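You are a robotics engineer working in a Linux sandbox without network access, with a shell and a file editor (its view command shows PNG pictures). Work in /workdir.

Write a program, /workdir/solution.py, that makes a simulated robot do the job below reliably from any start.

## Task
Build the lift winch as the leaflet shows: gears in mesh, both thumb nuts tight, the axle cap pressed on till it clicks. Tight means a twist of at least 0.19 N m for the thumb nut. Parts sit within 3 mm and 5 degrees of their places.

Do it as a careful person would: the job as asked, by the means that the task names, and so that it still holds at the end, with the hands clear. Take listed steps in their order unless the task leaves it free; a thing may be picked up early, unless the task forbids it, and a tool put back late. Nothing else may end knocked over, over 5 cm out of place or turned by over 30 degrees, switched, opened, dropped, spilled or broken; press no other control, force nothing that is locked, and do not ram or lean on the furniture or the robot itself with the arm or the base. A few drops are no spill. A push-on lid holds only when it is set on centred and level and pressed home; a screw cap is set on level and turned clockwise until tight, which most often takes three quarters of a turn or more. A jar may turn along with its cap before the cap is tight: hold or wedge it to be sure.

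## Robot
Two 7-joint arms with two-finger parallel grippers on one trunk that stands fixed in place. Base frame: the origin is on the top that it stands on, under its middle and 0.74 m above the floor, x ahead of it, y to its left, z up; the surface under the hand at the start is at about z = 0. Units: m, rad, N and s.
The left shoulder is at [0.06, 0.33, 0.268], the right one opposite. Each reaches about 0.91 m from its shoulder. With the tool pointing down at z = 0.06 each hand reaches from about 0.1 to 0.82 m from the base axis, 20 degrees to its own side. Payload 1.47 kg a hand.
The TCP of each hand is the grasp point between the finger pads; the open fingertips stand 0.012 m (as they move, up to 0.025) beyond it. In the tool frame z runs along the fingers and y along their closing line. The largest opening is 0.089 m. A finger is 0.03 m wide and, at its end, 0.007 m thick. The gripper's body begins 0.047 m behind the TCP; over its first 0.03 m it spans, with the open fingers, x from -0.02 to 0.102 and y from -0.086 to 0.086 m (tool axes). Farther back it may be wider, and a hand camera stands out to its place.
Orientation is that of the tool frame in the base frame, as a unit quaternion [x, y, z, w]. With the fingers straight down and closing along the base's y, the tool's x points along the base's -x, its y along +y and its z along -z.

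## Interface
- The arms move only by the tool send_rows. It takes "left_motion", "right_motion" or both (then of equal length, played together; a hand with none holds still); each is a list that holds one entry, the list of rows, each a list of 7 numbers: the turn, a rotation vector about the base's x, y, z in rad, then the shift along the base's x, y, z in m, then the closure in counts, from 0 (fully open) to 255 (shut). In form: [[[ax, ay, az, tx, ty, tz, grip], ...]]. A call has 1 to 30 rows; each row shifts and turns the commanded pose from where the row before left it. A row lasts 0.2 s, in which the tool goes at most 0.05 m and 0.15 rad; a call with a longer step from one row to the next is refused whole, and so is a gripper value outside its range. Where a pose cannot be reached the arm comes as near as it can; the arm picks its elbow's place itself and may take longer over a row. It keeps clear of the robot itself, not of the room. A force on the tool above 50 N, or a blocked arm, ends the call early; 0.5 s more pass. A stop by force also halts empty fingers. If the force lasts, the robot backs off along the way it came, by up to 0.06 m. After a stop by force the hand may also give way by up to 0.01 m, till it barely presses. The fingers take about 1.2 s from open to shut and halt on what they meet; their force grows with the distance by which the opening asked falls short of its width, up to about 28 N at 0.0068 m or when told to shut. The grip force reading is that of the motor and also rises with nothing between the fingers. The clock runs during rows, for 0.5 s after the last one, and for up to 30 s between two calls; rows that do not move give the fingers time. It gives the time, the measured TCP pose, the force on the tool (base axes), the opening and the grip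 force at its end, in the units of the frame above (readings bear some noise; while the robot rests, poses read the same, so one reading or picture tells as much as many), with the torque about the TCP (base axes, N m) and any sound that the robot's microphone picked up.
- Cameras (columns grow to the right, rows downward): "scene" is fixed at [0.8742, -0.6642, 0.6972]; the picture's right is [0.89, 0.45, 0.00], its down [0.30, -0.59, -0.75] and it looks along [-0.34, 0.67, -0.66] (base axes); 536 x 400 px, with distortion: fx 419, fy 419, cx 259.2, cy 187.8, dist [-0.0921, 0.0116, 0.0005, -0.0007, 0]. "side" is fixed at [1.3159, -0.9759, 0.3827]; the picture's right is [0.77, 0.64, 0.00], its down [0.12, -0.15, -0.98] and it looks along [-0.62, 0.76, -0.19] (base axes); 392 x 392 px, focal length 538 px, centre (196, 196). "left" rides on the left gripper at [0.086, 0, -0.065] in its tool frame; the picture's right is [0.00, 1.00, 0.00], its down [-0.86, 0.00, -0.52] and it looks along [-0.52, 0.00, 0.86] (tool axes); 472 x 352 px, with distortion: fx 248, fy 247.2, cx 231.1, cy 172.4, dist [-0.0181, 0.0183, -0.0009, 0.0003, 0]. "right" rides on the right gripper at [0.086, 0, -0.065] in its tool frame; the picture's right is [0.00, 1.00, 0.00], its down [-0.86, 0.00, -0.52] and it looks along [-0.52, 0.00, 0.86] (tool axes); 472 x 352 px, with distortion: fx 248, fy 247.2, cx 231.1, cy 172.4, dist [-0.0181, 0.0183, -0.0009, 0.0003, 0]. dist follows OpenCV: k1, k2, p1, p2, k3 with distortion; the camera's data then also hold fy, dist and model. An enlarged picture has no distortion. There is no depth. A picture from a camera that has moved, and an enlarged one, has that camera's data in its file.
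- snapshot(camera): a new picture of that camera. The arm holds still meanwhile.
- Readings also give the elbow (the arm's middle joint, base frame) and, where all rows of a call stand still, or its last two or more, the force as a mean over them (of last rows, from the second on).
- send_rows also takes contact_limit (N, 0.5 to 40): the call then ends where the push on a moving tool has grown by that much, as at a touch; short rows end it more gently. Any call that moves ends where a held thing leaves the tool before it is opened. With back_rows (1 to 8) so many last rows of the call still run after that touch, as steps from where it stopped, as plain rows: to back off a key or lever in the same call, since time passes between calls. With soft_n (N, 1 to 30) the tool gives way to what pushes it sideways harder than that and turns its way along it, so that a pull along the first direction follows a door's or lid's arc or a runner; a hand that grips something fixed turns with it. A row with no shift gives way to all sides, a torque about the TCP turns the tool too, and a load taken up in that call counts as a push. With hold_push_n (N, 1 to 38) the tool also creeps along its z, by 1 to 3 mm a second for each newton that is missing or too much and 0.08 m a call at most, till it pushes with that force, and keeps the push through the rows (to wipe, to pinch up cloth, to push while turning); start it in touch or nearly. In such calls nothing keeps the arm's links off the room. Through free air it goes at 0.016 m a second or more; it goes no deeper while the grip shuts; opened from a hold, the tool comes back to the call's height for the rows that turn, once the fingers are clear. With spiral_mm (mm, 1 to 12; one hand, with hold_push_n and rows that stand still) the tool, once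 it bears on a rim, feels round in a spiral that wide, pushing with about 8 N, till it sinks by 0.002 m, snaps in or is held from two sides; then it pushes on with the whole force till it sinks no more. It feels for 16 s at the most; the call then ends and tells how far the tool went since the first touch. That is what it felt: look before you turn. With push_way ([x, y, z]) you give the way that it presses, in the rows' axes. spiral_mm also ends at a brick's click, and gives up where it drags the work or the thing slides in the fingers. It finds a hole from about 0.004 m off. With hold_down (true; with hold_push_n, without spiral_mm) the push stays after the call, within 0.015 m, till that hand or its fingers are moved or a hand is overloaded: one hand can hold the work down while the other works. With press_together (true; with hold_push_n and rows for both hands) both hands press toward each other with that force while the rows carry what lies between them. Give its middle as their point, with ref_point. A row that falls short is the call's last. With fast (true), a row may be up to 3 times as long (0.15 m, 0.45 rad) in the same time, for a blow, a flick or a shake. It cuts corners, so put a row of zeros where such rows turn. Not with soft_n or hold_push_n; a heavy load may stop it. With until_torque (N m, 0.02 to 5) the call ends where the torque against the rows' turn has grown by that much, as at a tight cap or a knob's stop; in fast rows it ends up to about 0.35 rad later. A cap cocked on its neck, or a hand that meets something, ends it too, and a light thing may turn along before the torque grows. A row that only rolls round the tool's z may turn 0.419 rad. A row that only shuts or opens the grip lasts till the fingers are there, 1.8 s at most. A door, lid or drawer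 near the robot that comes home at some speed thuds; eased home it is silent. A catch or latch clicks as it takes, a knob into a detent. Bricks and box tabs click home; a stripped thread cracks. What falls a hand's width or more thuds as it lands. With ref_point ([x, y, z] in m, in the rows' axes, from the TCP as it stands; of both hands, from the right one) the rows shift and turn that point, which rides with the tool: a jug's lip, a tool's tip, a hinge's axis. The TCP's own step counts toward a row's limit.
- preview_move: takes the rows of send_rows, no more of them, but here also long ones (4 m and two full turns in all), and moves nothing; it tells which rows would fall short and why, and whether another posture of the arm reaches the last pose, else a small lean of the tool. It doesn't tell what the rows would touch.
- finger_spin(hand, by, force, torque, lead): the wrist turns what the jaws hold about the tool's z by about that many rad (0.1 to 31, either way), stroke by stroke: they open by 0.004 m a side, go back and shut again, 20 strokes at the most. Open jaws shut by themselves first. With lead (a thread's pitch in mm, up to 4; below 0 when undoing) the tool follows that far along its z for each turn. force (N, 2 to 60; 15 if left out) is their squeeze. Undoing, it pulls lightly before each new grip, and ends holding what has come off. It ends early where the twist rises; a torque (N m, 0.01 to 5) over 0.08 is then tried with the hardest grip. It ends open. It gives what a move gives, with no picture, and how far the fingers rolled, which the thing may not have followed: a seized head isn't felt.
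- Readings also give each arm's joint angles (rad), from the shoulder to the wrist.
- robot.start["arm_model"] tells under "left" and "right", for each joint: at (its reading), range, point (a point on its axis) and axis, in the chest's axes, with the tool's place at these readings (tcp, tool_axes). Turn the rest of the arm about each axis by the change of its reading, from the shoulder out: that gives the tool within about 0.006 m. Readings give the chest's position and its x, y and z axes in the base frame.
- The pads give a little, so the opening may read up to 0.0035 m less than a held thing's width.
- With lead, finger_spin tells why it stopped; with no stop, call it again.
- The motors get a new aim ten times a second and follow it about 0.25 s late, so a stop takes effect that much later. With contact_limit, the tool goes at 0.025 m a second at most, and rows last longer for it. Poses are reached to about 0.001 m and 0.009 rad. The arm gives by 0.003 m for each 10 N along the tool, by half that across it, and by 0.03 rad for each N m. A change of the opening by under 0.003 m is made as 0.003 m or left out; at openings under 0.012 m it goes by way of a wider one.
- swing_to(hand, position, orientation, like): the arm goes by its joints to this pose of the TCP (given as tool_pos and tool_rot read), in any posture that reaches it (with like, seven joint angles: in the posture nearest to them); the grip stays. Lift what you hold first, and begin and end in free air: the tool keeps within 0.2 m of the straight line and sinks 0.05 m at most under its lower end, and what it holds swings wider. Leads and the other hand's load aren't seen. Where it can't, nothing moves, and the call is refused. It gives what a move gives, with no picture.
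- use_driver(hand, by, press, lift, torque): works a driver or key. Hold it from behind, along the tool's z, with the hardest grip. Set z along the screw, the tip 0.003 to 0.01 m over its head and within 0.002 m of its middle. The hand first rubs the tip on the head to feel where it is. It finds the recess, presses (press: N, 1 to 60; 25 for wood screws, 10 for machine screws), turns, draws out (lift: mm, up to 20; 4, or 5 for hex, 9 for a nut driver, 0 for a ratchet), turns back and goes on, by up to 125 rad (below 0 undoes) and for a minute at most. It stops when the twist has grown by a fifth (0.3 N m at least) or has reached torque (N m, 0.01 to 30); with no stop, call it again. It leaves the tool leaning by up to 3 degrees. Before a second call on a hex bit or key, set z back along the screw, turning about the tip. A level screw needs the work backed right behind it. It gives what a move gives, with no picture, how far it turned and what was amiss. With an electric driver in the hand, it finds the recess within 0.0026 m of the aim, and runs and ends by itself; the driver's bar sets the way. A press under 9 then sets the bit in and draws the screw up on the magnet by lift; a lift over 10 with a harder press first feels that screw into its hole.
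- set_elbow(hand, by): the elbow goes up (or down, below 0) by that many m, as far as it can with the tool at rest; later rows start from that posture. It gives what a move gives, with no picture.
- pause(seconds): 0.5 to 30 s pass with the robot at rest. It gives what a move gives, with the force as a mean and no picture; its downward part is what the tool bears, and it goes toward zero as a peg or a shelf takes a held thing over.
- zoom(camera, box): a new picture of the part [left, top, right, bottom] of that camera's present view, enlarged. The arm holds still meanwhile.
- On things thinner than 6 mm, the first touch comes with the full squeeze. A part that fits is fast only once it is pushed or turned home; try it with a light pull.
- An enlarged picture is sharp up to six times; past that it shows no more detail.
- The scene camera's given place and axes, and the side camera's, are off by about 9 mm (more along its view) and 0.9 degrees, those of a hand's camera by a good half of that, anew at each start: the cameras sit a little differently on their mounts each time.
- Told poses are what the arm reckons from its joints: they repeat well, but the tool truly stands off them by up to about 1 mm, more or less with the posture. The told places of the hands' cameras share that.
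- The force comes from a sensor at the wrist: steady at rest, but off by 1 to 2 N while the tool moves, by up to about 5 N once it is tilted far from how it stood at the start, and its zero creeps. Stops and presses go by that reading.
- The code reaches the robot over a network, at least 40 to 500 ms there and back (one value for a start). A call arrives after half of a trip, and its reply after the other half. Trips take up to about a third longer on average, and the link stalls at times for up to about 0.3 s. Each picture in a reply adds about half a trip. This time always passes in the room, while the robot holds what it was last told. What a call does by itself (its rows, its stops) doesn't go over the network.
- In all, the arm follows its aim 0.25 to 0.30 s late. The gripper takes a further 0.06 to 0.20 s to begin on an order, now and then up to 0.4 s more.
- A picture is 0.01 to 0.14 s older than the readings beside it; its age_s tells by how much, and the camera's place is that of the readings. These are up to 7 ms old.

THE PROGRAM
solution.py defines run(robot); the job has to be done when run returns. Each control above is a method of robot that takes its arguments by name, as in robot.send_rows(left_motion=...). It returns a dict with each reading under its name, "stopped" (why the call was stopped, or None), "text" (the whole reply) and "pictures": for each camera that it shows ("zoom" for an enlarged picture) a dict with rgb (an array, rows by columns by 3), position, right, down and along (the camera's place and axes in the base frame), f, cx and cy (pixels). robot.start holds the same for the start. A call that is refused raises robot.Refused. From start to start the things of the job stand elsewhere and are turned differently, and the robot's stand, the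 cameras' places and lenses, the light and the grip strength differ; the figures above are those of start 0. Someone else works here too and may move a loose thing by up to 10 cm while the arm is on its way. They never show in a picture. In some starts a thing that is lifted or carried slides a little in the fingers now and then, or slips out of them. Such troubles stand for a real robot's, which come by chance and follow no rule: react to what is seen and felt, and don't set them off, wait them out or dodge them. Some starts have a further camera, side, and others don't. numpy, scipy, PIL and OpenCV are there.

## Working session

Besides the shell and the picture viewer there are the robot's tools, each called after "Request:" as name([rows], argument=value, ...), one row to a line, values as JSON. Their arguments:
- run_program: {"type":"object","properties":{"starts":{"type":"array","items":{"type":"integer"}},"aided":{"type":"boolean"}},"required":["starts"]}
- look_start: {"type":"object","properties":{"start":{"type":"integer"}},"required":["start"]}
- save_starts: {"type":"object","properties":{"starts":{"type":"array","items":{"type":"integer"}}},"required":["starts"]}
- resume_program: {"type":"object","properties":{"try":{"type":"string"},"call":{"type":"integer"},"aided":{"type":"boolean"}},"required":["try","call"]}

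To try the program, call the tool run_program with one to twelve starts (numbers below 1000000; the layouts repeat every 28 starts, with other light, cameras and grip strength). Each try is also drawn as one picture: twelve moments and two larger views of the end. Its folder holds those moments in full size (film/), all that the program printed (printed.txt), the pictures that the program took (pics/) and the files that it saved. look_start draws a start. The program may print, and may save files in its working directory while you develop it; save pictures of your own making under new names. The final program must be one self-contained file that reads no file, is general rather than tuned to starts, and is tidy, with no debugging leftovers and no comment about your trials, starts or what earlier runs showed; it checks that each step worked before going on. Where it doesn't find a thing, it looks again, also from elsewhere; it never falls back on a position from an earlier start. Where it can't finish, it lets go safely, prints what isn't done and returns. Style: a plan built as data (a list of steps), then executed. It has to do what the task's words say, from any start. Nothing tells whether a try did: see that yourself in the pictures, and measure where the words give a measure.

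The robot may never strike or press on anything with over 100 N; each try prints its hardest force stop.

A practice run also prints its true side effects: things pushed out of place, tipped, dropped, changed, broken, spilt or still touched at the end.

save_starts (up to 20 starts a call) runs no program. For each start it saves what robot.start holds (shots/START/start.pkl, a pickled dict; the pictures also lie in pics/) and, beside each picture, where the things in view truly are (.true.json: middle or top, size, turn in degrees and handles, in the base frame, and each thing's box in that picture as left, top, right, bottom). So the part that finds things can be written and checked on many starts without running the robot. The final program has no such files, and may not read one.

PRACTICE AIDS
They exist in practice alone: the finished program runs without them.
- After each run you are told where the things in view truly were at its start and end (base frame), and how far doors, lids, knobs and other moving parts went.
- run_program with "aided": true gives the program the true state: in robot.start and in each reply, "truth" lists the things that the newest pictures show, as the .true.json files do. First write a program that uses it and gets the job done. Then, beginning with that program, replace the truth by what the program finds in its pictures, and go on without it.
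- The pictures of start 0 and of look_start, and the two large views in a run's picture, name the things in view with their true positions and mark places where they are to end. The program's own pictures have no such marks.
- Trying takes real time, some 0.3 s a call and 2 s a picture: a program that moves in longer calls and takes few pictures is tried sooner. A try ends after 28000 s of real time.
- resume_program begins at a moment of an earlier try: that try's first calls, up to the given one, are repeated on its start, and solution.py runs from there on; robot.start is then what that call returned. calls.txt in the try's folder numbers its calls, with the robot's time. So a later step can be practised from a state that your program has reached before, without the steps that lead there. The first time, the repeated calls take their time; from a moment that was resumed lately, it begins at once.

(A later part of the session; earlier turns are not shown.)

```bash
cd /workdir && cat src/d_search.py src/e_chain.py src/f_world.py
```

```text
# --------------------------------------------------------------------------------------
# Searching pictures for shapes
# --------------------------------------------------------------------------------------

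DIRECTIONS = 8


def ramp(value, start, end):
    return np.clip((value - start) / (end - start), 0, 1)


def tint(rgb, colour):
    """How well each pixel fits the colour, from 0 to 1."""
    red, green, blue = np.moveaxis(np.log(rgb.astype(np.float32) + 8), -1, 0)
    warmth, yellow, light = red - green, green - blue, np.exp(green) - 8
    ruddy = ramp(warmth - 0.35 * yellow, 0.12, 0.3)
    neutral = ramp(warmth, 0.36, 0.26) * ramp(yellow, -0.2, -0.1)
    return {
        "red": lambda: ruddy,
        "blue": lambda: ramp(-yellow - warmth, 0.08, 0.25),
        "gold": lambda: np.maximum(ramp(yellow, 0.52, 0.72) * (1 - ruddy), 0.7 * ramp(light, 225, 245)),
        "wood": lambda: ramp(warmth, 0, 0.07) * ramp(yellow, 0.12, 0.22) * ramp(yellow, 1.0, 0.75) * (1 - ruddy),
        "black": lambda: neutral * ramp(yellow, 0.6, 0.4) * ramp(light, 125, 60),
        "white": lambda: neutral * ramp(yellow, 0.36, 0.22) * ramp(warmth, -0.09, -0.01) * ramp(light, 70, 130),
        "any": lambda: np.ones_like(light),
        "green": lambda: ramp(warmth, 0.12, 0.04) * neutral * ramp(light, 230, 170),
    }[colour]()


class Maps:
    """A view, shrunk by a power of two, as maps of edges by direction and of colours."""

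    def __init__(self, view, level):
        self.view, self.rgb, self.shrink, self.tints = view, view.rgb, 2 ** level, {}
        for _ in range(level):
            self.rgb = cv2.pyrDown(self.rgb)
        image = np.log(cv2.GaussianBlur(self.rgb.astype(np.float32), (0, 0), 0.8) + 60)
        dx, dy = (cv2.Sobel(image, -1, *order, ksize=3) / 4 for order in ((1, 0), (0, 1)))
        energy = (dx * dx + dy * dy).sum(2) + 0.08 ** 2
        self.slant = (dx * dx - dy * dy).sum(2) / energy, (2 * dx * dy).sum(2) / energy
        self.strength = np.hypot(*self.slant)

    def edges(self):
        disc, maps = cv2.getStructuringElement(cv2.MORPH_ELLIPSE, (3, 3)), []
        for angle in np.arange(DIRECTIONS) * 2 * np.pi / DIRECTIONS:
            along = self.slant[0] * np.float32(np.cos(angle)) + self.slant[1] * np.float32(np.sin(angle))
            along = np.maximum(along, 0) ** 3 / (self.strength ** 2 + 1e-6)
            maps.append(cv2.GaussianBlur(cv2.dilate(along, disc), (0, 0), 1))
        maps = np.array(maps)
        return np.uint8(np.clip(maps - 0.4 * np.roll(maps, DIRECTIONS // 2, 0), 0, 1) * 255)

    def corners(self):
        """Where edges of several directions lie close together."""
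        strength, *slant = (cv2.GaussianBlur(each, (0, 0), 7) for each in (self.strength, *self.slant))
        return strength - np.hypot(*slant)

    def tint(self, colour):
        if colour not in self.tints:
            self.tints[colour] = np.uint8(tint(cv2.GaussianBlur(self.rgb, (3, 3), 0), colour) * 255)
        return self.tints[colour]

    def read(self, maps, layers, points, offsets):
        """Per offset, the sum of the maps at the points so shifted, and how many are in view."""
        lens = np.array([[self.view.f, 0, self.view.centre[0]], [0, self.view.f, self.view.centre[1]],
                         [0, 0, self.shrink]]) @ self.view.pose[:3, :3].T
        x, y, depth = np.float32(lens @ (points - self.view.eye).T)[:, None] + np.float32(lens @ offsets.T)[..., None]
        depth = np.maximum(depth, 1e-3)
        x, y = (x / depth + 0.5).astype(np.int32), (y / depth + 0.5).astype(np.int32)
        height, width = self.rgb.shape[:2]
        inside = (x > 0) & (x < width) & (y > 0) & (y < height)
        values = maps.ravel()[((layers * height + y) * width + x) * inside] * inside
        return values.sum(1) / 255, inside.sum(1)


def maps_of(view, point, grain):
    """The view's maps in which grain (m) at the point takes up two or three pixels."""
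    level = max(0, round(np.log2(view.scale(point) * grain / 2.5)))
    if ("maps", level) not in view.cache:
        view.cache["maps", level] = Maps(view, level)
    return view.cache["maps", level]


def lattice(reach, spacing, third=(0,)):
    """Points in a disc, at each of the heights."""
    line = np.arange(-(reach // spacing), reach // spacing + 1) * spacing
    points = np.array(list(itertools.product(line, line, third)))
    return points[np.hypot(points[:, 0], points[:, 1]) <= reach + spacing / 2]


def colour_factor(share):
    return 0.2 + 0.8 * ramp(share, 0.1, 0.65)


def scan(thing, frame, offsets, views, grain):
    """A rough score for the thing at the frame, for each shift of it."""
    sums = np.zeros((2, 2, len(offsets)))
    for view in views:
        maps, eye = maps_of(view, apply(frame, thing.shape.middle), grain), apply(inverse(frame), view.eye)
        chosen = thing.shape.edges(eye, 70)
        points = apply(frame, thing.shape.points[chosen])
        along = view.project(points + thing.shape.tangents[chosen] @ frame[:3, :3].T * MM) - view.project(points)
        layers = np.round(np.arctan2(along[:, 0], -along[:, 1]) / np.pi * DIRECTIONS).astype(np.int32) % DIRECTIONS
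        core = apply(frame, thing.shape.core)
        for total, found, count in ((sums[0], maps.read(maps.edges, layers, points, offsets), len(points)),
                                    (sums[1], maps.read(maps.tint(thing.colour), 0, core, offsets), len(core))):
            total += found[0], found[1] + 0.1 * (count - found[1])
    edges, colour = sums[:, 0] / (sums[:, 1] + 1)
    return edges * colour_factor(colour)


def colour_share(thing, frame, views, blinds):
    core = apply(frame, thing.shape.core)
    pixels = [(view, view.project(core[view.shows(core, blinds)])) for view in views]
    shares = [tint(sample(view.rgb, found[None])[0], thing.colour) for view, found in pixels if len(found)]
    return np.concatenate(shares).mean() if shares else 0.0


def refine(thing, frame, views, grain, blinds=(), **options):
    """The thing's pose near the frame, and a score from 0 to 1."""
    reaches = [reach for reach in grain / MM * np.array([1.6, 1, 0.5, 0.25, 0.12]) if reach > 0.45]
    frame, edges = fit(thing.shape, frame, views, reaches, blinds, **options)
    return frame, edges * colour_factor(colour_share(thing, frame, views, blinds))


def locate(thing, frames, offsets, views, grain, blinds=(), tries=4, allowed=None, **options):
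    """The best (pose, score) among the frames, each shifted by each of the offsets."""
    rough = []
    for frame in frames:
        scores = scan(thing, frame, offsets, views, grain)
        for _ in range(1 + tries // len(frames)):
            best = scores.argmax()
            rough.append((scores[best], pose(offsets[best]) @ frame))
            scores[np.linalg.norm(offsets - offsets[best], axis=1) < 3 * grain] = 0
    rough = [frame for _, frame in sorted(rough, key=lambda entry: -entry[0])]
    rough = itertools.islice(filter(allowed, rough) if allowed else rough, tries)
    found = [refine(thing, frame, views, grain, blinds, **options) for frame in rough]
    found = [entry for entry in found if not allowed or allowed(entry[0])]
    return max(found, key=lambda entry: entry[1], default=(None, 0.0))


@functools.cache
def resting_poses(kind, upright):
    """Ways for a part to stand, or else to lean or lie, on z = 0 with its middle over the origin."""
    step = np.clip(np.degrees(6 * MM / kind.shape.radius), 12, 26)
    rolls = np.arange(0, kind.period or 1, 15 if upright else 45)
    tilts = [0] if upright else np.linspace(0, 90, round(90 / step) + 1)[1:]
    if not upright and not kind.reversible:
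        tilts = [*tilts, *(180 - tilts[-2::-1]), 180]
    if kind.flats and not upright:
        tilts, rolls = (22, 90, 158, 180), (0, 90, 180, 270)
    frames = []
    for tilt in tilts:
        around = 360 if kind.flats and tilt else 360 * np.sin(np.radians(tilt)) + 1
        for bearing, roll in itertools.product(np.linspace(0, 360, int(around / step) + 1, endpoint=False), rolls):
            frame = turn("z", bearing) @ turn("y", tilt) @ turn("z", roll) @ pose(-kind.shape.middle)
            frames.append(shift(z=-apply(frame, kind.shape.bulk.corners)[:, 2].min()) @ frame)
    return frames


def promising_spots(thing, views, area, blinds, count):
    """The points of the area where the views show something small of the thing's colour."""
    heat, witnesses = np.zeros((2, len(area)))
    for view in views:
        maps = maps_of(view, view.on_level(view.centre, 0), 2 * MM)
        colour = cv2.GaussianBlur(maps.tint(thing.colour), (0, 0), 5) / np.float32(255)
        shown = view.shows(area, blinds, 12)
        pixels = (view.project(area[shown]) / maps.shrink).astype(int)
        heat[shown] += np.sqrt(np.abs(maps.corners) * (np.minimum(colour, 0.6) + 0.02))[pixels[:, 1], pixels[:, 0]]
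        witnesses += shown
    heat /= witnesses + 0.5
    for _ in range(count):
        spot = area[heat.argmax()]
        yield spot * (1, 1, 0)
        heat[np.hypot(*(area - spot)[:, :2].T) < max(thing.shape.radius, 15 * MM)] = 0


# --------------------------------------------------------------------------------------
# An arm's joints
# --------------------------------------------------------------------------------------

DOWN = turn("y", 180)


def skew(vector):
    return np.cross(np.eye(3), vector)


class Chain:
    """Forward and inverse kinematics, from the arm model that the robot tells."""

    def __init__(self, model, chest, side):
        self.side = side  # 1 for the left arm, -1 for the right one
        self.at = np.array(model["at"])
        self.limits = np.array(model["range"])
        self.points = apply(chest, model["point"])
        self.axes = unit(np.array(model["axis"]) @ chest[:3, :3].T)
        self.tool = chest @ pose(model["tcp"], Rotation.from_matrix(np.array(model["tool_axes"]).T).as_matrix())
        self.skews = np.array([skew(axis) for axis in self.axes])
        self.squares = self.skews @ self.skews
        self.owners, self.centres, self.radii = map(np.array, zip(*self.casing()))

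    def casing(self):
        """Balls that cover the links: the link, the centre and the radius of each."""
        _, shoulder, upper, elbow, wrist, _, flange = self.points
        rising, inward = unit(upper - shoulder), -self.side * self.axes[1]
        fore = self.axes[4] * np.sign(self.axes[4] @ (wrist - elbow))
        for along, aside in ((0, 0.085), (0.06, 0.085), (0.12, 0.075), (0.15, 0.02), (0.21, 0)):
            yield 1, shoulder + rising * along + inward * aside, 0.05
        for aside in (-0.05, 0, 0.05):
            yield 2, elbow + self.axes[3] * aside, 0.048
        for back in (0.25, 0.19, 0.12, 0.06, 0):
            yield 4, wrist - fore * back, 0.047
        yield 4, wrist - self.side * self.axes[5] * 0.04, 0.042
        for back in (0.185, 0.25):
            yield 5, apply(self.tool, (0, 0, -back)), 0.048

    def balls(self, joints):
        links = self.links(joints)[self.owners]
        return np.einsum("kij,kj->ki", links[:, :3, :3], self.centres) + links[:, :3, 3]

    def links(self, joints):
        """How far each link has moved from where the model has it."""
        angles = (joints - self.at)[:, None, None]
        links = np.tile(np.eye(4), (7, 1, 1))
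        links[:, :3, :3] += np.sin(angles) * self.skews + (1 - np.cos(angles)) * self.squares
        links[:, :3, 3] = self.points - np.einsum("kij,kj->ki", links[:, :3, :3], self.points)
        for k in range(1, 7):
            links[k] = links[k - 1] @ links[k]
        return links

    def tool_at(self, joints):
        return self.links(joints)[-1] @ self.tool

    def solve(self, goal, joints, free=range(7)):
        """Joint angles near the given ones that reach the goal, or None."""
        joints, free = np.array(joints, float), list(free)
        for _ in range(30):
            links = self.links(joints)
            tool = links[-1] @ self.tool
            error = np.r_[goal[:3, 3] - tool[:3, 3], 0.3 * cv2.Rodrigues(goal[:3, :3] @ tool[:3, :3].T)[0].ravel()]
            if np.abs(error).max() < 0.2 * MM:
                return joints
            axes = np.einsum("kij,kj->ki", links[:, :3, :3], self.axes)
            points = np.einsum("kij,kj->ki", links[:, :3, :3], self.points) + links[:, :3, 3]
            slopes = np.hstack([np.cross(axes, tool[:3, 3] - points), 0.3 * axes])[free]
            step = slopes @ np.linalg.solve(slopes.T @ slopes + 1e-4 * np.eye(6), error)
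            joints[free] += step * min(1, 0.6 / np.abs(step).max())
        return None

    def spare(self, joints):
        """How far the joint nearest to its limit is from it."""
        return min((joints - self.limits[:, 0]).min(), (self.limits[:, 1] - joints).min())

    def postures(self, goal, spare=0.1):
        """Joint angles that reach the goal, with the elbow up and swivelled to either side."""
        wrist = apply(goal, (0, 0, -0.25)) - self.points[0]
        bearing = -self.side * np.arctan2(wrist[1], wrist[0])
        for swivel in (0, -0.45, -0.9, 0.45, 0.9):
            seed = np.array([bearing - swivel, 0.2, swivel, 1.7, 0, 1.24, 0])
            tool = self.tool_at(seed)
            roll = inverse(tool) @ tip_over(goal[:3, 2], tool[:3, 2]) @ goal
            seed[6] = np.arctan2(roll[1, 0], roll[0, 0]) * np.sign(self.axes[6] @ self.tool[:3, 2])
            joints = self.solve(goal, seed, (0, 1, 3, 4, 5, 6))
            if joints is None and swivel == 0:
                return
            if joints is not None:
                joints[[4, 6]] = wrap(joints[[4, 6]], 2 * np.pi)
                if self.spare(joints) > spare:
                    yield joints


# --------------------------------------------------------------------------------------
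# The gripper, in mm in its tool frame
# --------------------------------------------------------------------------------------

OPENINGS = (0, 10.3, 19, 36.7, 54.2, 68.4, 88.8)
COUNTS = (255, 225, 200, 150, 100, 60, 0)
FINGERTIPS = (24.7, 25.5, 25.5, 24.9, 22.4, 19.5, 13)  # how far they reach beyond the TCP
PAD_HALF_WIDTH, PAD_LENGTH = 15 * MM, 38 * MM


def fingertip(opening):
    return np.interp(opening / MM, OPENINGS, FINGERTIPS) * MM


def fingers(millimetres):
    inner, tip, palm = millimetres / 2, fingertip(millimetres * MM) / MM, 50 + 0.4 * millimetres
    pieces = [prism(oblong(-15, 15, inner, inner + 7), tip - 16, tip),
              prism(oblong(-15, 15, inner, inner + 13), tip - 38, tip - 16),
              np.array([ring(oblong(-18, 18, 8, palm), -47),
                        ring(oblong(-15, 15, inner + 2, inner + 22), tip - 38)])]
    return pieces + [apply(turn("z", 180), piece) for piece in pieces]


def jaws(opening):
    """The two fingertips as the hand's camera sees them."""
    inner, tip = opening / MM / 2, fingertip(opening) / MM - 2.2
    pieces = [prism(oblong(-15, 15, inner + 2, inner + 7), tip - 37.5, tip),
              prism(oblong(-14, 14, inner, inner + 2), tip - 36.5, tip - 1)]
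    return Shape(pieces + [apply(turn("z", 180), piece) for piece in pieces], spacing=1.5)


@functools.cache
def gripper_at(millimetres):
    palm = 50 + 0.4 * millimetres
    return Shape(fingers(millimetres) + [prism(oblong(-30, 30, -palm, palm), -80, -47),
                                         prism(oblong(0, 104, -25, 25), -110, -52),
                                         prism(oblong(-57, 42, -55, 55), -150, -77)], spacing=3)


def gripper(opening):
    return gripper_at(round(opening / MM))


# --------------------------------------------------------------------------------------
# What is known of the things on the table
# --------------------------------------------------------------------------------------

class Trouble(Exception):
    """Something did not go as meant."""


@dataclass(eq=False)
class Thing:
    name: str
    shape: Shape
    colour: str
    margin: float = 1.2 * MM  # the least distance to keep from it
    kind: Kind = None
    frame: np.ndarray = None  # None while it is held or not found
    seat: np.ndarray = None  # its pose on the base, once it is fitted

    @property
    def middle(self):
        return apply(self.frame, self.shape.middle)


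class World:
    def __init__(self):
        self.base = Thing("winch base", BASE, "green")
        self.board = Thing("project board", BOARD, "wood")
        self.leaflet = Thing("leaflet", LEAFLET, "white", 6 * MM)
        self.bin = Thing("bin", BIN, "blue", 8 * MM)
        self.parts = [Thing(name, kind.shape, kind.colour, kind=kind)
                      for name, kind in KIT.items() for _ in range(kind.count)]
        self.pegs = []

    def things(self, without=()):
        everything = [self.board, self.base, *self.parts, *self.pegs, self.leaflet, self.bin]
        return [thing for thing in everything if thing.frame is not None and thing not in without]

    def fitted(self):
        return [part for part in self.parts if part.seat is not None]

    def level(self, points):
        """The height of the table, the board or the base under each point."""
        levels = np.zeros(len(points))
        for thing in (self.board, self.base):
            low, high = thing.shape.pieces[0].min((0, 1)), thing.shape.pieces[0].max((0, 1))
            over = (np.abs(apply(inverse(thing.frame), points)[:, :2]) < high[:2]).all(1)
            levels[over] = thing.frame[2, 3] + high[2]
        return levels

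    def is_possible(self, part, frame):
        """Whether the part can rest at this pose: not sunk, afloat, or inside another thing."""
        corners = apply(frame, part.shape.bulk.corners)
        over = (corners[:, 2] - self.level(corners)).min()
        near_base = np.linalg.norm((corners.mean(0) - self.base.middle)[:2]) < 0.12
        if corners[:, 2].min() < -5 * MM or over > (0.09 if near_base else 0.016):
            return False
        core = apply(frame, part.shape.core)
        return all(np.mean(thing.shape.distance(apply(inverse(thing.frame), core)) < -MM) < 0.2
                   for thing in self.things([part]) if np.linalg.norm(thing.middle - core[0]) < thing.shape.radius + 0.1)

    def place_base(self, frame):
        self.base.frame = frame
        for part in self.fitted():
            part.frame = frame @ part.seat

    def blinds(self, without=()):
        return [(thing.shape.bulk, thing.frame) for thing in self.things(without)]

    def room(self, shape, frame, without=(), enough=25 * MM):
        """How much room the shape has at this pose, beyond the margins; no more than enough."""
        room = min(enough, apply(frame, shape.bulk.corners)[:, 2].min() - self.board.margin)
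        for thing in self.things(without):
            if room < 0:
                break
            gap = thing.shape.bulk.gap(shape.bulk, inverse(thing.frame) @ frame, room + thing.margin)
            room = gap - thing.margin
        return room

    def room_for_balls(self, centres, radii):
        room = (centres[:, 2] - radii).min()
        for thing in self.things():
            near = np.linalg.norm(centres - thing.middle, axis=1) < thing.shape.bulk.radius + 0.12
            if near.any():
                gaps = thing.shape.bulk.distance(apply(inverse(thing.frame), centres[near])) - radii[near]
                room = min(room, gaps.min() - thing.margin)
        return room
```

```bash
cd /workdir && cat src/g_arm.py src/h_grasps.py
```

```text
# --------------------------------------------------------------------------------------
# Moving an arm
# --------------------------------------------------------------------------------------

TRAVEL_HEIGHT = 0.13  # over the tallest pin
HAND_BALLS = np.array([(0, 0, -0.01), (0, 0, -0.09), (0.08, 0, -0.07)]), np.array([0.055, 0.085, 0.04])


class Arm:
    def __init__(self, robot, readings, world, hand):
        self.robot, self.readings, self.world, self.hand = robot, readings, world, hand
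        self.side = 1 if hand == "left" else -1
        chest = pose(readings["chest position"], np.array(readings["chest axes"]).T)
        self.chain = Chain(readings["arm_model"][hand], chest, self.side)
        self.camera = Camera()
        self.lens = readings["pictures"][hand]
        self.mount = inverse(self.tool) @ View(self.lens, self.camera).told
        self.aim = self.tool  # the pose last commanded
        self.counts = 0
        self.part, self.hold = None, None  # what it holds, and that part's pose in the tool frame
        self.other = None

    @property
    def tool(self):
        rotation = Rotation.from_quat(self.readings[f"{self.hand}_tool_rot"])
        return pose(self.readings[f"{self.hand}_tool_pos"], rotation.as_matrix())

    @property
    def joints(self):
        return np.array(self.readings[f"{self.hand}_joint angles"])

    @property
    def opening(self):
        return self.readings[f"{self.hand}_gripper_width"]

    @property
    def force(self):
        return np.array(self.readings[f"{self.hand}_ft_force"])

    def call(self, control, **arguments):
        reply = getattr(self.robot, control)(**arguments)
        self.readings.update(reply)
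        return reply

    def balls(self, joints):
        centres = np.vstack([self.chain.balls(joints), apply(self.chain.tool_at(joints), HAND_BALLS[0])])
        return centres, np.r_[self.chain.radii, HAND_BALLS[1]]

    def link_room(self, joints):
        """The room between the links and the things, and between the two arms."""
        (centres, radii), (others, other_radii) = self.balls(joints), self.other.balls(self.other.joints)
        between = np.linalg.norm(centres[:, None] - others, axis=2) - radii[:, None] - other_radii
        links = slice(len(self.chain.radii))
        return min(between.min() - 20 * MM, self.world.room_for_balls(centres[links], radii[links]))

    def hand_room(self, tool):
        room = self.world.room(gripper(self.opening), tool)
        return self.world.room(self.part.shape, tool @ self.hold, enough=room) if self.part else room

    def postures(self, goal, then=None):
        """(cost, joints) for the goal, best first; then is a pose to go on to in a line."""
        found = []
        for joints in self.chain.postures(goal):
            path = [joints] if then is None else [joints, self.chain.solve(then, joints)]
            if path[-1] is None or self.chain.spare(path[-1]) < 0.08:
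                continue
            room = min(self.link_room(each) for each in path)
            spare = min(self.chain.spare(each) for each in path)
            stretch = min(each[3] for each in path)
            if room > 0:
                cost = 2 * max(0, 1 - room / 0.04) + 3 * max(0, 0.5 - spare) + 2 * max(0, 1 - stretch)
                found.append((cost + 0.2 * abs(joints[2]), joints))
        return sorted(found, key=lambda entry: entry[0])

    def swing_is_clear(self, start, end):
        """Whether the hand and the links stay clear; near the ends as clear as they are there."""
        ends = [self.hand_room(self.chain.tool_at(joints)) for joints in (start, end)]
        count = int(np.abs(end - start)[:6].max() / 0.04 + abs(end - start)[6] / 0.2) + 2
        needed = min(0, self.link_room(start) - 2 * MM)
        return all(self.link_room(joints) > needed
                   and self.hand_room(self.chain.tool_at(joints)) > min(*ends, 15 * MM) - 2 * MM
                   for joints in np.linspace(start, end, count + 1)[1:-1])

    def routes(self, end):
        yield [end]
        for height in (0.06, 0.15):
            first, last = (self.chain.solve(shift(z=height) @ self.chain.tool_at(joints), joints)
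                           for joints in (self.joints, end))
            for route in ([last, end], [first, end], [first, last, end]):
                if all(joints is not None and self.chain.spare(joints) > 0.05 for joints in route):
                    yield route
        for _, middle in self.postures(self.level_pose((0.45, self.side * 0.25, 0.35), 160)):
            yield [middle, end]

    def level_pose(self, position, yaw):
        """The tool pointing down, turned by yaw the way that this arm's wrist can turn."""
        return pose(position) @ turn("z", self.side * yaw) @ DOWN

    def travel(self, goal, then=None):
        """Swing through free air to the goal."""
        for _, end in self.postures(goal, then):
            for route in self.routes(end):
                if all(self.swing_is_clear(*leg) for leg in zip([self.joints] + route, route)):
                    for joints in route[:-1]:
                        self.swing(self.chain.tool_at(joints), joints)
                    return self.swing(goal, end)
        raise Trouble(f"the {self.hand} arm finds no clear way")

    def swing(self, goal, joints):
        try:
            reply = self.call("swing_to", hand=self.hand, position=goal[:3, 3].tolist(), like=joints.tolist(),
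                              orientation=Rotation.from_matrix(goal[:3, :3]).as_quat().tolist())
        except self.robot.Refused as refusal:
            raise Trouble(f"the {self.hand} arm cannot swing there ({refusal})")
        self.aim = self.tool if reply["stopped"] else goal
        self.check(reply["stopped"])

    def check(self, stopped):
        if stopped:
            raise Trouble(f"the {self.hand} arm was stopped: {stopped}")

    def follow(self, poses, **options):
        """Pass through the poses, one a row. Returns why the arm was stopped, if it was."""
        rows = [[*rotation_between(start, end).tolist(), *(end - start)[:3, 3].tolist(), self.counts]
                for start, end in zip([self.aim] + poses, poses)]
        for first in range(0, len(rows), 30):
            motion = {f"{self.hand}_motion": [rows[first:first + 30]]}
            stopped = self.call("send_rows", **motion, **options)["stopped"]
            if stopped:
                self.aim = self.tool
                return stopped
        self.aim = self.tool if "hold_push_n" in options or "soft_n" in options else poses[-1]
        return None

    def glide(self, goal, step=25 * MM, **options):
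        """Go to the goal in a straight line."""
        way, spin = (goal - self.aim)[:3, 3], rotation_between(self.aim, goal)
        count = int(max(np.linalg.norm(way) / step, np.linalg.norm(spin) / 0.12)) + 1
        poses = [pose(self.aim[:3, 3] + way * share, cv2.Rodrigues(spin * share)[0] @ self.aim[:3, :3])
                 for share in np.arange(1, count + 1) / count]
        return self.follow(poses, **options)

    def glide_true(self, goal, **options):
        """Glide so that the measured pose, not the commanded one, ends at the goal."""
        lag = pose((self.aim - self.tool)[:3, 3])
        return self.glide(lag @ pose(goal[:3, 3], self.aim[:3, :3] @ self.tool[:3, :3].T @ goal[:3, :3]), **options)

    def twist(self, axis, degrees, step=5, **options):
        """Turn the tool about the z of the frame axis."""
        count = int(abs(degrees) / step) + 1
        return self.follow([axis @ turn("z", degrees * share) @ inverse(axis) @ self.aim
                            for share in np.arange(1, count + 1) / count], **options)

    def set_fingers(self, opening):
        self.counts = round(float(np.interp(opening / MM, OPENINGS, COUNTS)))
        self.follow([self.aim])

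    def raised(self, tool, part=None, hold=None, way=UP):
        """The pose from which the hand, and a part in it, can travel."""
        lowest = apply(tool, gripper(0).corners)[:, 2].min()
        if part:
            lowest = min(lowest, apply(tool @ hold, part.shape.corners)[:, 2].min())
        return pose(way * max(0, TRAVEL_HEIGHT - lowest) / way[2]) @ tool

    def rise(self, way=UP):
        goal = self.raised(self.aim, self.part, self.hold, way)
        if np.linalg.norm(goal - self.aim) > MM:
            self.check(self.glide(goal))

    def park(self):
        goal = self.level_pose((0.42, self.side * 0.47, 0.3), 120)
        if np.linalg.norm((goal - self.tool)[:3, 3]) > 0.02:
            self.travel(goal)

    def facing(self, target, yaw, lean, distance):
        """The tool pose whose camera looks at the target, lean degrees from straight down."""
        camera = pose(target) @ turn("z", yaw) @ DOWN @ turn("y", -lean) @ turn("z", 90) @ shift(z=-distance)
        return camera @ inverse(self.mount @ self.camera.correction)

    def blinds(self):
        return [(Volume(fingers(self.opening / MM)), self.tool)]

    def zoom(self, box):
        return self.call("zoom", camera=self.hand, box=[int(edge) for edge in box])["pictures"]["zoom"]

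    def look(self, target, span):
        """An enlarged picture that is span high at the target."""
        local = apply(inverse(self.tool @ self.mount @ self.camera.correction), target)
        size = np.array(self.lens["rgb"].shape[1::-1])
        scale = self.lens["f"] / max(local[2], 0.03)
        half = size / 2 * np.clip(span * scale / size[1], 1 / 6, 1)
        centre = np.clip(local[:2] * scale + (self.lens["cx"], self.lens["cy"]), half, size - half)
        return View(self.zoom([*(centre - half), *(centre + half)]), self.camera, self.blinds())

    def panorama(self):
        """The view above the fingers, enlarged three times."""
        width, height = np.array(self.lens["rgb"].shape[1::-1]) // 3
        tiles = [self.zoom([column * width, row * height, (column + 1) * width + 1, (row + 1) * height + 1])
                 for row in range(2) for column in range(3)]
        return View(stitch(tiles), self.camera, self.blinds())


# --------------------------------------------------------------------------------------
# Choosing how to take a part
# --------------------------------------------------------------------------------------

APPROACH_PLAY, RELEASE_PLAY = 11 * MM, 7 * MM  # how much wider than the part the fingers open


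@dataclass(eq=False)
class Grasp:
    """A way for the pads to lie on a part; it may be turned about the z of axis."""
    axis: np.ndarray
    tool: np.ndarray  # in the frame axis
    width: float
    turns: tuple
    cost: float

    def at(self, degrees):
        """The tool's pose in the part's frame."""
        return self.axis @ turn("z", degrees) @ self.tool


def pad_contact(tool, width, low, high):
    """The length of the band from low to high that lies well within the pads."""
    heights = np.arange(low + 0.25, high, 0.5) * MM
    tip, lengths = fingertip(width), []
    for aside in (-3 * MM, 3 * MM):
        x, _, z = apply(inverse(tool), np.c_[np.full_like(heights, aside), 0 * heights, heights]).T
        lengths.append(0.5 * np.sum((np.abs(x) < PAD_HALF_WIDTH - 0.5 * MM) & (z < tip) & (z > tip - PAD_LENGTH)))
    return min(lengths)


@functools.cache
def grasps(kind, pitch):
    """The grasps across the bore, with the tool pitched by so many degrees from it."""
    found = []
    turns = (0,) if kind.flats else tuple(range(0, 360, 15))
    for rank, (width, low, high) in enumerate(kind.bands):
        stride = 1.25 if high - low < 15 else 4
        asides = (0,) if kind.flats and not pitch else (0, 4, -4, 7.5, -7.5, 11, -11)
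        depths = np.arange(low + 1 - 12 * abs(np.sin(np.radians(pitch))), high, stride)
        for place, aside, depth in itertools.product(kind.flats or (0,), asides, depths):
            tool = shift(aside * MM, 0, depth * MM) @ DOWN @ turn("y", pitch) @ shift(z=-fingertip(width * MM))
            contact = pad_contact(tool, width * MM, low, high)
            cost = rank + abs(aside) / 8 + 3 * abs(1 - contact / min(high - low, 22)) + abs(place) / 15
            for side in (0, 180) if kind.flats else (0,):
                grasp = Grasp(shift(place * MM) @ turn("z", side), tool, width * MM, turns, cost)
                if contact >= 4 and kind.shape.bulk.gap(gripper((width + 3) * MM), grasp.at(0), 2 * MM) > MM:
                    found.append(grasp)
    return found


def way_out(tool):
    """The steepest direction in which the hand can leave without moving along its closing line."""
    return unit(UP - tool[:3, 1] * tool[2, 1])


def slant(tool):
    return angle_between(tool[:3, 2], -UP)


def stance_cost(arm, tool, width, play, part, sweep=()):
    """What speaks against having the hand at this pose; infinite if it cannot be there.

    sweep are further poses that the hand has to be free to take.
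    """
    room, way = 3 * MM, way_out(tool)
    stances = [(tool, width), (tool, width + play), *((each, width) for each in sweep),
               (pose(way * 12 * MM) @ tool, width + play), (pose(way * 35 * MM) @ tool, width + play)]
    for frame, opening in stances:
        room = arm.world.room(gripper(opening), frame, [part], room)
        if room < 0:
            return np.inf
    postures = arm.postures(pose(way * 0.11) @ tool, tool)
    if not postures or any(arm.chain.spare(postures[0][1]) < 0.08 + np.linalg.norm(rotation_between(tool, each))
                           for each in sweep[:1]):
        return np.inf
    return postures[0][0] + 1.5 * (1 - room / (3 * MM))


@dataclass
class Transfer:
    """A part's way from where it lies to where it is to go."""
    cost: float
    arm: Arm
    grasp: Grasp
    pick: np.ndarray  # the tool's poses at both ends
    place: np.ndarray
    source: np.ndarray  # the part's poses at both ends
    goal: np.ndarray


def cheapest(options, extra_cost, bound=np.inf):
    """The (cost, option) with the least sum of its listed cost and its extra cost, under bound."""
    best = bound, None
    for cost, option in sorted(options, key=lambda entry: entry[0]):
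        if cost > best[0] - 0.25:
            break
        cost += extra_cost(option, best[0] - cost)
        if cost < best[0]:
            best = cost, option
    return best


def plan_transfer(arm, part, goals, pitches=(0,), sweep=(), centred=False):
    """The best way for the arm to bring the part to one of the goal poses, or None.

    sweep are the turns (degrees) that the hand has to be free to make at the goal.
    """
    kind = part.kind
    sources = [part.frame] + [part.frame @ shift(z=kind.height * MM) @ turn("x", 180)] * kind.reversible
    ends = {}

    def options(frames, grasp):
        tools = [(frame, frame @ grasp.at(degrees)) for frame in frames for degrees in grasp.turns]
        return [((slant(tool) / 40) ** 2, (frame, tool)) for frame, tool in tools if slant(tool) < 72]

    def pick_cost(option, grasp):
        return stance_cost(arm, option[1], grasp.width, APPROACH_PLAY, part)

    def place_cost(option, grasp):
        frame, tool = option
        turned = [frame @ turn("z", degrees) @ inverse(frame) @ tool for degrees in sweep]
        return stance_cost(arm, tool, grasp.width, RELEASE_PLAY, part, turned)

    def both_ends(grasp, bound):
        picking, pick = cheapest(options(sources, grasp), lambda option, _: pick_cost(option, grasp), bound)
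        if pick is None:
            return np.inf
        placing, place = cheapest(options(goals, grasp), lambda option, _: place_cost(option, grasp), bound - picking)
        ends[grasp] = pick, place
        return np.inf if place is None else picking + placing

    usable = [(grasp.cost, grasp) for pitch in pitches for grasp in grasps(kind, pitch)
              if not centred or abs(grasp.tool[0, 3]) < 0.1 * MM]
    cost, grasp = cheapest(usable, both_ends)
    if grasp is None:
        return None
    (source, pick), (goal, place) = ends[grasp]
    return Transfer(cost, arm, grasp, pick, place, source, goal)
```

```bash
cd /workdir && cat src/j_job.py src/k_plan.py
```

```text
# --------------------------------------------------------------------------------------
# The job
# --------------------------------------------------------------------------------------

@dataclass
class Step:
    part: str
    pin: str
    seat: float  # the height of the part's underside over the base's, in mm
    seating: str = "slide"  # the Job method that brings it home
    sweep: tuple = ()  # the turns that the hand may make there
    turns: tuple = (0,)  # how it may be turned against the base
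    holes: tuple = (0,)  # the places along the part where pins have to enter
    tip: float = 0
    entry: float = 5

    def __str__(self):
        return f"{self.part} on the {self.pin}"


class Hunch:
    """Guesses at how far a held part's true way onto its pins lies from the aimed pose."""

    CAPTURE = 1.15 * MM

    def __init__(self, aimed, tool, holes):
        random = np.random.default_rng(0)
        errors = random.standard_t(4, (900, 3)) * (1.1 * MM, 0.7 * MM, 0.3 * (len(holes) > 1))
        errors[0] = 0
        level = tip_over(tool[:3, 2], -UP)[:3, :3] @ tool[:3, :3]
        centre = pose(aimed[:3, 3])
        self.changes = [pose(level @ (x, y, 0)) @ centre @ turn("z", yaw) @ inverse(centre) for x, y, yaw in errors]
        self.holes = np.outer(holes, (MM, 0, 0))
        self.places = np.array([apply(change @ aimed, self.holes)[:, :2] for change in self.changes])
        self.weights = np.ones(len(errors))

    def enters(self, places):
        off = np.linalg.norm(self.places - places, axis=2).max(1)
        return 1 / (1 + (off / self.CAPTURE) ** 6)

    def best(self):
        return self.changes[np.argmax([self.enters(places) @ self.weights for places in self.places])]

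    def missed(self, frame):
        self.weights *= 1 - 0.92 * self.enters(apply(frame, self.holes)[:, :2])


class Job:
    def __init__(self, robot):
        self.world, self.readings = World(), dict(robot.start)
        self.arms = [Arm(robot, self.readings, self.world, hand) for hand in ("right", "left")]
        self.arms[0].other, self.arms[1].other = self.arms[1], self.arms[0]

    def calibrate(self, arm):
        base, views, anchors = self.world.base, [], []
        arm.set_fingers(40 * MM)
        for yaw, lean, distance in ((250, 31, 0.27), (180, 20, 0.27), (90, 31, 0.27), (20, 45, 0.29), (20, 12, 0.27)):
            try:
                arm.travel(arm.facing(base.middle, arm.side * yaw, lean, distance))
            except Trouble as trouble:
                print(trouble)
                continue
            views.append(arm.look(base.middle, 0.2))
            if len(views) in (2, 3):
                view = arm.look(apply(arm.tool, (0, 0, 5 * MM)), 0.06)
                view.blinds = []
                anchors.append((jaws(arm.opening), arm.tool, view))
        frame, score = fit(BASE, base.frame, views, (14, 10, 7, 5, 3, 1.5, 0.7), camera=arm.camera)
        frame, score = fit(BASE, frame, views, (4, 3, 2, 1, 0.6), camera=arm.camera, anchors=anchors)
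        self.world.place_base(frame)
        log("calibrated", arm.hand, len(views), score, frame, arm.camera.correction,
            [round(fit(*a[:2], [a[2]], (0.6,), leeway=(0.01, 0.01))[1], 2) for a in anchors])

    def engage(self, arm):
        arm.other.park()

    def inspect(self, arm, part, hover):
        """Look closely at a loose part, from aside and then from the hover pose."""
        views = []
        for yaw in (90, -90, 180):
            try:
                arm.travel(arm.facing(part.middle, heading(-hover[:3, 0]) + yaw, 30, 0.24))
            except Trouble:
                continue
            views.append(arm.look(part.middle, 0.09 + part.shape.radius))
            break
        arm.travel(hover)
        views.append(arm.look(part.middle, 0.09 + part.shape.radius))
        before = part.frame
        part.frame, score = self.refit(part, views)
        log("inspected", part.name, score, inverse(before) @ part.frame, views=views, items=[(part.shape, part.frame)])
        return score

    def refit(self, part, views):
        best = None
        for degrees in np.arange(0, part.kind.period or 1, 30)[:1 if part.kind.period == 360 else None]:
            found = fit(part.shape, part.frame @ turn("z", degrees), views, (4, 2, 1, 0.6), self.world.blinds([part]))
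            best = found if best is None or found[1] > best[1] else best
        frame = best[0]
        if angle_between(frame[:3, 2], UP) < 3:
            middle = pose(apply(frame, part.shape.middle))
            frame = middle @ tip_over(frame[:3, 2], UP) @ inverse(middle) @ frame
            return fit(part.shape, frame, views, (1, 0.6), self.world.blinds([part]), (5, (0.01, 0.01, 10)))
        return best

    def seat_of(self, step, degrees=0.0):
        return shift(PINS[step.pin][0] * MM * (step.part != "top plate"), 0, step.seat * MM) @ turn("z", degrees)

    def plan(self, part, step, arms):
        goals = [self.world.base.frame @ self.seat_of(step, degrees) for degrees in step.turns]
        transfers = [plan_transfer(arm, part, goals, (0,), step.sweep, step.seating == "screw") for arm in arms]
        transfers = [transfer for transfer in transfers if transfer]
        return min(transfers, key=lambda transfer: transfer.cost, default=None)

    def pick(self, part, transfer):
        arm, tool, width = transfer.arm, transfer.pick, transfer.grasp.width
        way = way_out(tool)
        arm.travel(arm.raised(tool, way=way), tool)
        arm.set_fingers(width + APPROACH_PLAY)
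        arm.check(arm.glide(pose(way * (8 * MM + part.shape.radius)) @ tool))
        arm.check(arm.glide_true(pose(way * 6 * MM) @ tool, contact_limit=4))
        arm.check(arm.glide_true(tool, contact_limit=4))
        hold = inverse(arm.tool) @ transfer.source
        arm.set_fingers(0)
        log("gripped", part.name, arm.opening, width, inverse(tool) @ arm.tool, arm.force)
        if not width - 4.5 * MM < arm.opening < width + 2 * MM:
            raise Trouble(f"the fingers did not close on the {part.name}")
        planned = inverse(transfer.pick) @ transfer.source
        hold[:3, :3] = planned[:3, :3]
        hold[1, 3] = planned[1, 3]
        arm.part, arm.hold, part.frame = part, hold, None
        arm.rise()

    def sight_part(self, arm):
        """Fix the held part's pose in the hand."""
        part, tool = Thing(arm.part.name, arm.part.shape, "any"), arm.tool
        frame = tool @ arm.hold
        view = arm.look(apply(frame, part.shape.middle / 2), 0.045 + 2 * part.shape.radius)
        view.blinds.append((Volume(fingers(arm.opening / MM - 2.5)), tool @ shift(z=-2.2 * MM)))
        near = dict(leeway=((3, 1, 1), (0.05, 3, 5)), axes=tool[:3, :3])
        far = dict(leeway=((8, 1, 8), (0.05, 10, 5)), axes=tool[:3, :3])
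        held, score = refine(part, frame, [view], 2 * MM, **near)
        middle = pose(apply(frame, part.shape.middle))
        frames = [middle @ turn(tool[:3, 1], pitch) @ inverse(middle) @ frame for pitch in range(-40, 41, 10)]
        offsets = lattice(20 * MM, 1.5 * MM)[:, (0, 2, 1)] @ tool[:3, :3].T
        slid, slid_score = locate(part, frames, offsets, [view], 1.5 * MM, tries=6, **far)
        log("in hand", score, inverse(tool) @ held @ inverse(arm.hold), slid_score,
            inverse(tool) @ slid @ inverse(arm.hold), views=[view], items=[(part.shape, held), (part.shape, slid)])
        moved = np.linalg.norm((slid - frame)[:3, 3]) / (30 * MM) + angle_between(slid[:3, 2], frame[:3, 2]) / 45
        if slid_score > (1.3 + 0.5 * moved ** 2) * score:
            held = slid
        arm.hold = inverse(tool) @ held

    def sight_base(self, arm):
        base = self.world.base
        view = arm.look(base.middle, 0.16)
        blinds = self.world.blinds([base]) + ([(arm.part.shape.bulk, arm.tool @ arm.hold)] if arm.part else [])
        frame, score = fit(BASE, base.frame, [view], (4, 2, 1, 0.6), blinds, ((10, 10, 1), (0.01, 0.01, 5)))
        log("base", score, inverse(base.frame) @ frame, views=[view], items=[(BASE, frame, blinds)])
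        self.world.place_base(frame)

    def over_seat(self, arm, seat, height):
        """The tool pose that has the held part over its seat, its underside at that height (mm)."""
        return self.world.base.frame @ shift(z=height * MM - seat[2, 3]) @ seat @ inverse(arm.hold)

    def height(self, arm):
        """The held part's underside over the base's, in mm."""
        return (inverse(self.world.base.frame) @ arm.tool @ arm.hold)[2, 3] / MM

    def thread(self, arm, step, seat):
        tip = step.tip or PINS[step.pin][1]
        hover = self.over_seat(arm, seat, PINS[step.pin][1] + 16)
        arm.travel(arm.raised(hover, arm.part, arm.hold), self.over_seat(arm, seat, step.seat))
        arm.check(arm.glide(hover))
        self.sight_part(arm)
        self.sight_base(arm)
        arm.check(arm.glide_true(self.over_seat(arm, seat, PINS[step.pin][1] + 6), contact_limit=3))
        aimed = self.over_seat(arm, seat, tip) @ arm.hold
        hunch = Hunch(aimed, arm.tool, step.holes)
        for _ in range(14):
            change = hunch.best()
            arm.glide_true(change @ self.over_seat(arm, seat, tip + 2.5), contact_limit=3)
            stopped = arm.glide_true(change @ self.over_seat(arm, seat, tip - step.entry - 3), contact_limit=5)
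            log("touch", inverse(aimed) @ change @ aimed, inverse(aimed) @ arm.tool @ arm.hold, bool(stopped), arm.force)
            if self.height(arm) < tip - step.entry:
                return
            hunch.missed(arm.tool @ arm.hold)
            self.lower(arm, self.height(arm) + 3, None)
        raise Trouble("no entry")

    def lower(self, arm, height, limit=6):
        """Move the held part straight down its pin to that height, or till it meets something."""
        goal = pose(self.world.base.frame[:3, 2] * (height - self.height(arm)) * MM) @ arm.aim
        stopped = arm.glide(goal, **({"contact_limit": limit, "soft_n": 2} if limit else {}))
        log("lowered", bool(stopped), height, inverse(self.world.base.frame) @ arm.tool @ arm.hold, arm.force)
        return stopped

    def slide(self, arm, step):
        self.lower(arm, step.seat - 3)

    def mesh(self, arm, step):
        for degrees in (0, *np.diff((0, *step.sweep))):
            if degrees:
                self.lower(arm, self.height(arm) + 3)
                arm.twist(arm.aim @ arm.hold, degrees)
            self.lower(arm, step.seat - 3)
            if self.height(arm) < step.seat + 2:
                return

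    def key(self, arm, step):
        self.lower(arm, step.seat - 3)
        if self.height(arm) > step.seat + 2:
            for degrees in np.diff((0, *step.sweep)):
                stopped = arm.twist(arm.aim @ arm.hold, degrees, step=3, hold_push_n=3)
                log("twisted", stopped, self.height(arm), arm.force)
                if self.height(arm) < step.seat + 2:
                    break
            self.lower(arm, step.seat - 3)

    def screw(self, arm, step):
        for _ in range(4):
            reply = arm.call("finger_spin", hand=arm.hand, by=31, force=20, torque=0.3, lead=1.0)
            arm.aim = arm.tool
            log("spun", reply["stopped"], self.height(arm), reply["text"][:900])
            if reply["stopped"]:
                break

    def press(self, arm, step):
        arm.follow([arm.aim] * 12, hold_push_n=30)
        log("pressed", self.height(arm), arm.force, self.readings["text"])

    def let_go(self, arm):
        part = arm.part
        arm.set_fingers(arm.opening + RELEASE_PLAY + 2 * MM)
        part.frame, arm.part = arm.tool @ arm.hold, None
        arm.rise(way_out(arm.tool))

    def verify(self, arm, part):
        base = self.world.base
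        view = arm.look(base.middle, 0.18)
        blinds = self.world.blinds([base])
        frame, score = fit(BASE, base.frame, [view], (4, 2, 1, 0.6), blinds, ((10, 10, 1), (0.01, 0.01, 5)))
        log("base after", score, inverse(base.frame) @ frame)
        self.world.place_base(frame)
        blinds = self.world.blinds([part])
        frame, score = fit(part.shape, part.frame, [view], (3, 1.5, 0.7), blinds, ((0.1, 0.1, 5), (0.01, 0.01, 20)))
        log("verified", score, inverse(part.frame) @ frame, views=[view], items=[(part.shape, frame, blinds)])

    def carry_out(self, step):
        loose = [part for part in self.world.parts if part.name == step.part and part.seat is None]
        part = loose[0]
        transfer = self.plan(part, step, self.arms)
        arm = transfer.arm
        self.engage(arm)
        self.inspect(arm, part, arm.raised(transfer.pick))
        transfer = self.plan(part, step, [arm])
        log("plan", step, arm.hand, transfer.cost, transfer.grasp.tool, transfer.pick, transfer.place)
        seat = inverse(self.world.base.frame) @ transfer.place @ inverse(transfer.pick) @ transfer.source
        self.pick(part, transfer)
        self.thread(arm, step, seat)
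        getattr(self, step.seating)(arm, step)
        reached = inverse(self.world.base.frame) @ arm.tool @ arm.hold
        log("reached", reached)
        self.let_go(arm)
        part.seat = self.seat_of(step, heading(reached[:3, 0]))
        self.world.place_base(self.world.base.frame)
        self.verify(arm, part)


PLAN = [
    Step("double gear", "blue", 14),
    Step("brass collar", "red", 14),
    Step("drive pinion", "yellow", 14, "mesh", (15, -8, 8)),
    Step("drum gear", "red", 26, "mesh", (7.5, -4, 4)),
    Step("string drum", "red", 36, "key", (50, -50)),
    Step("white spacer", "blue", 36),
    Step("black pillar", "front stud", 14),
    Step("black pillar", "back stud", 14),
    Step("top plate", "yellow", 65, holes=(-85, 85), tip=86.4),
    Step("thumb nut", "front stud", 73, "screw", entry=1),
    Step("thumb nut", "back stud", 73, "screw", entry=1),
    Step("winch crank", "yellow", 75, "key", (20, -20), (-90,)),
    Step("axle cap", "yellow", 87, "press", entry=1),
]
```

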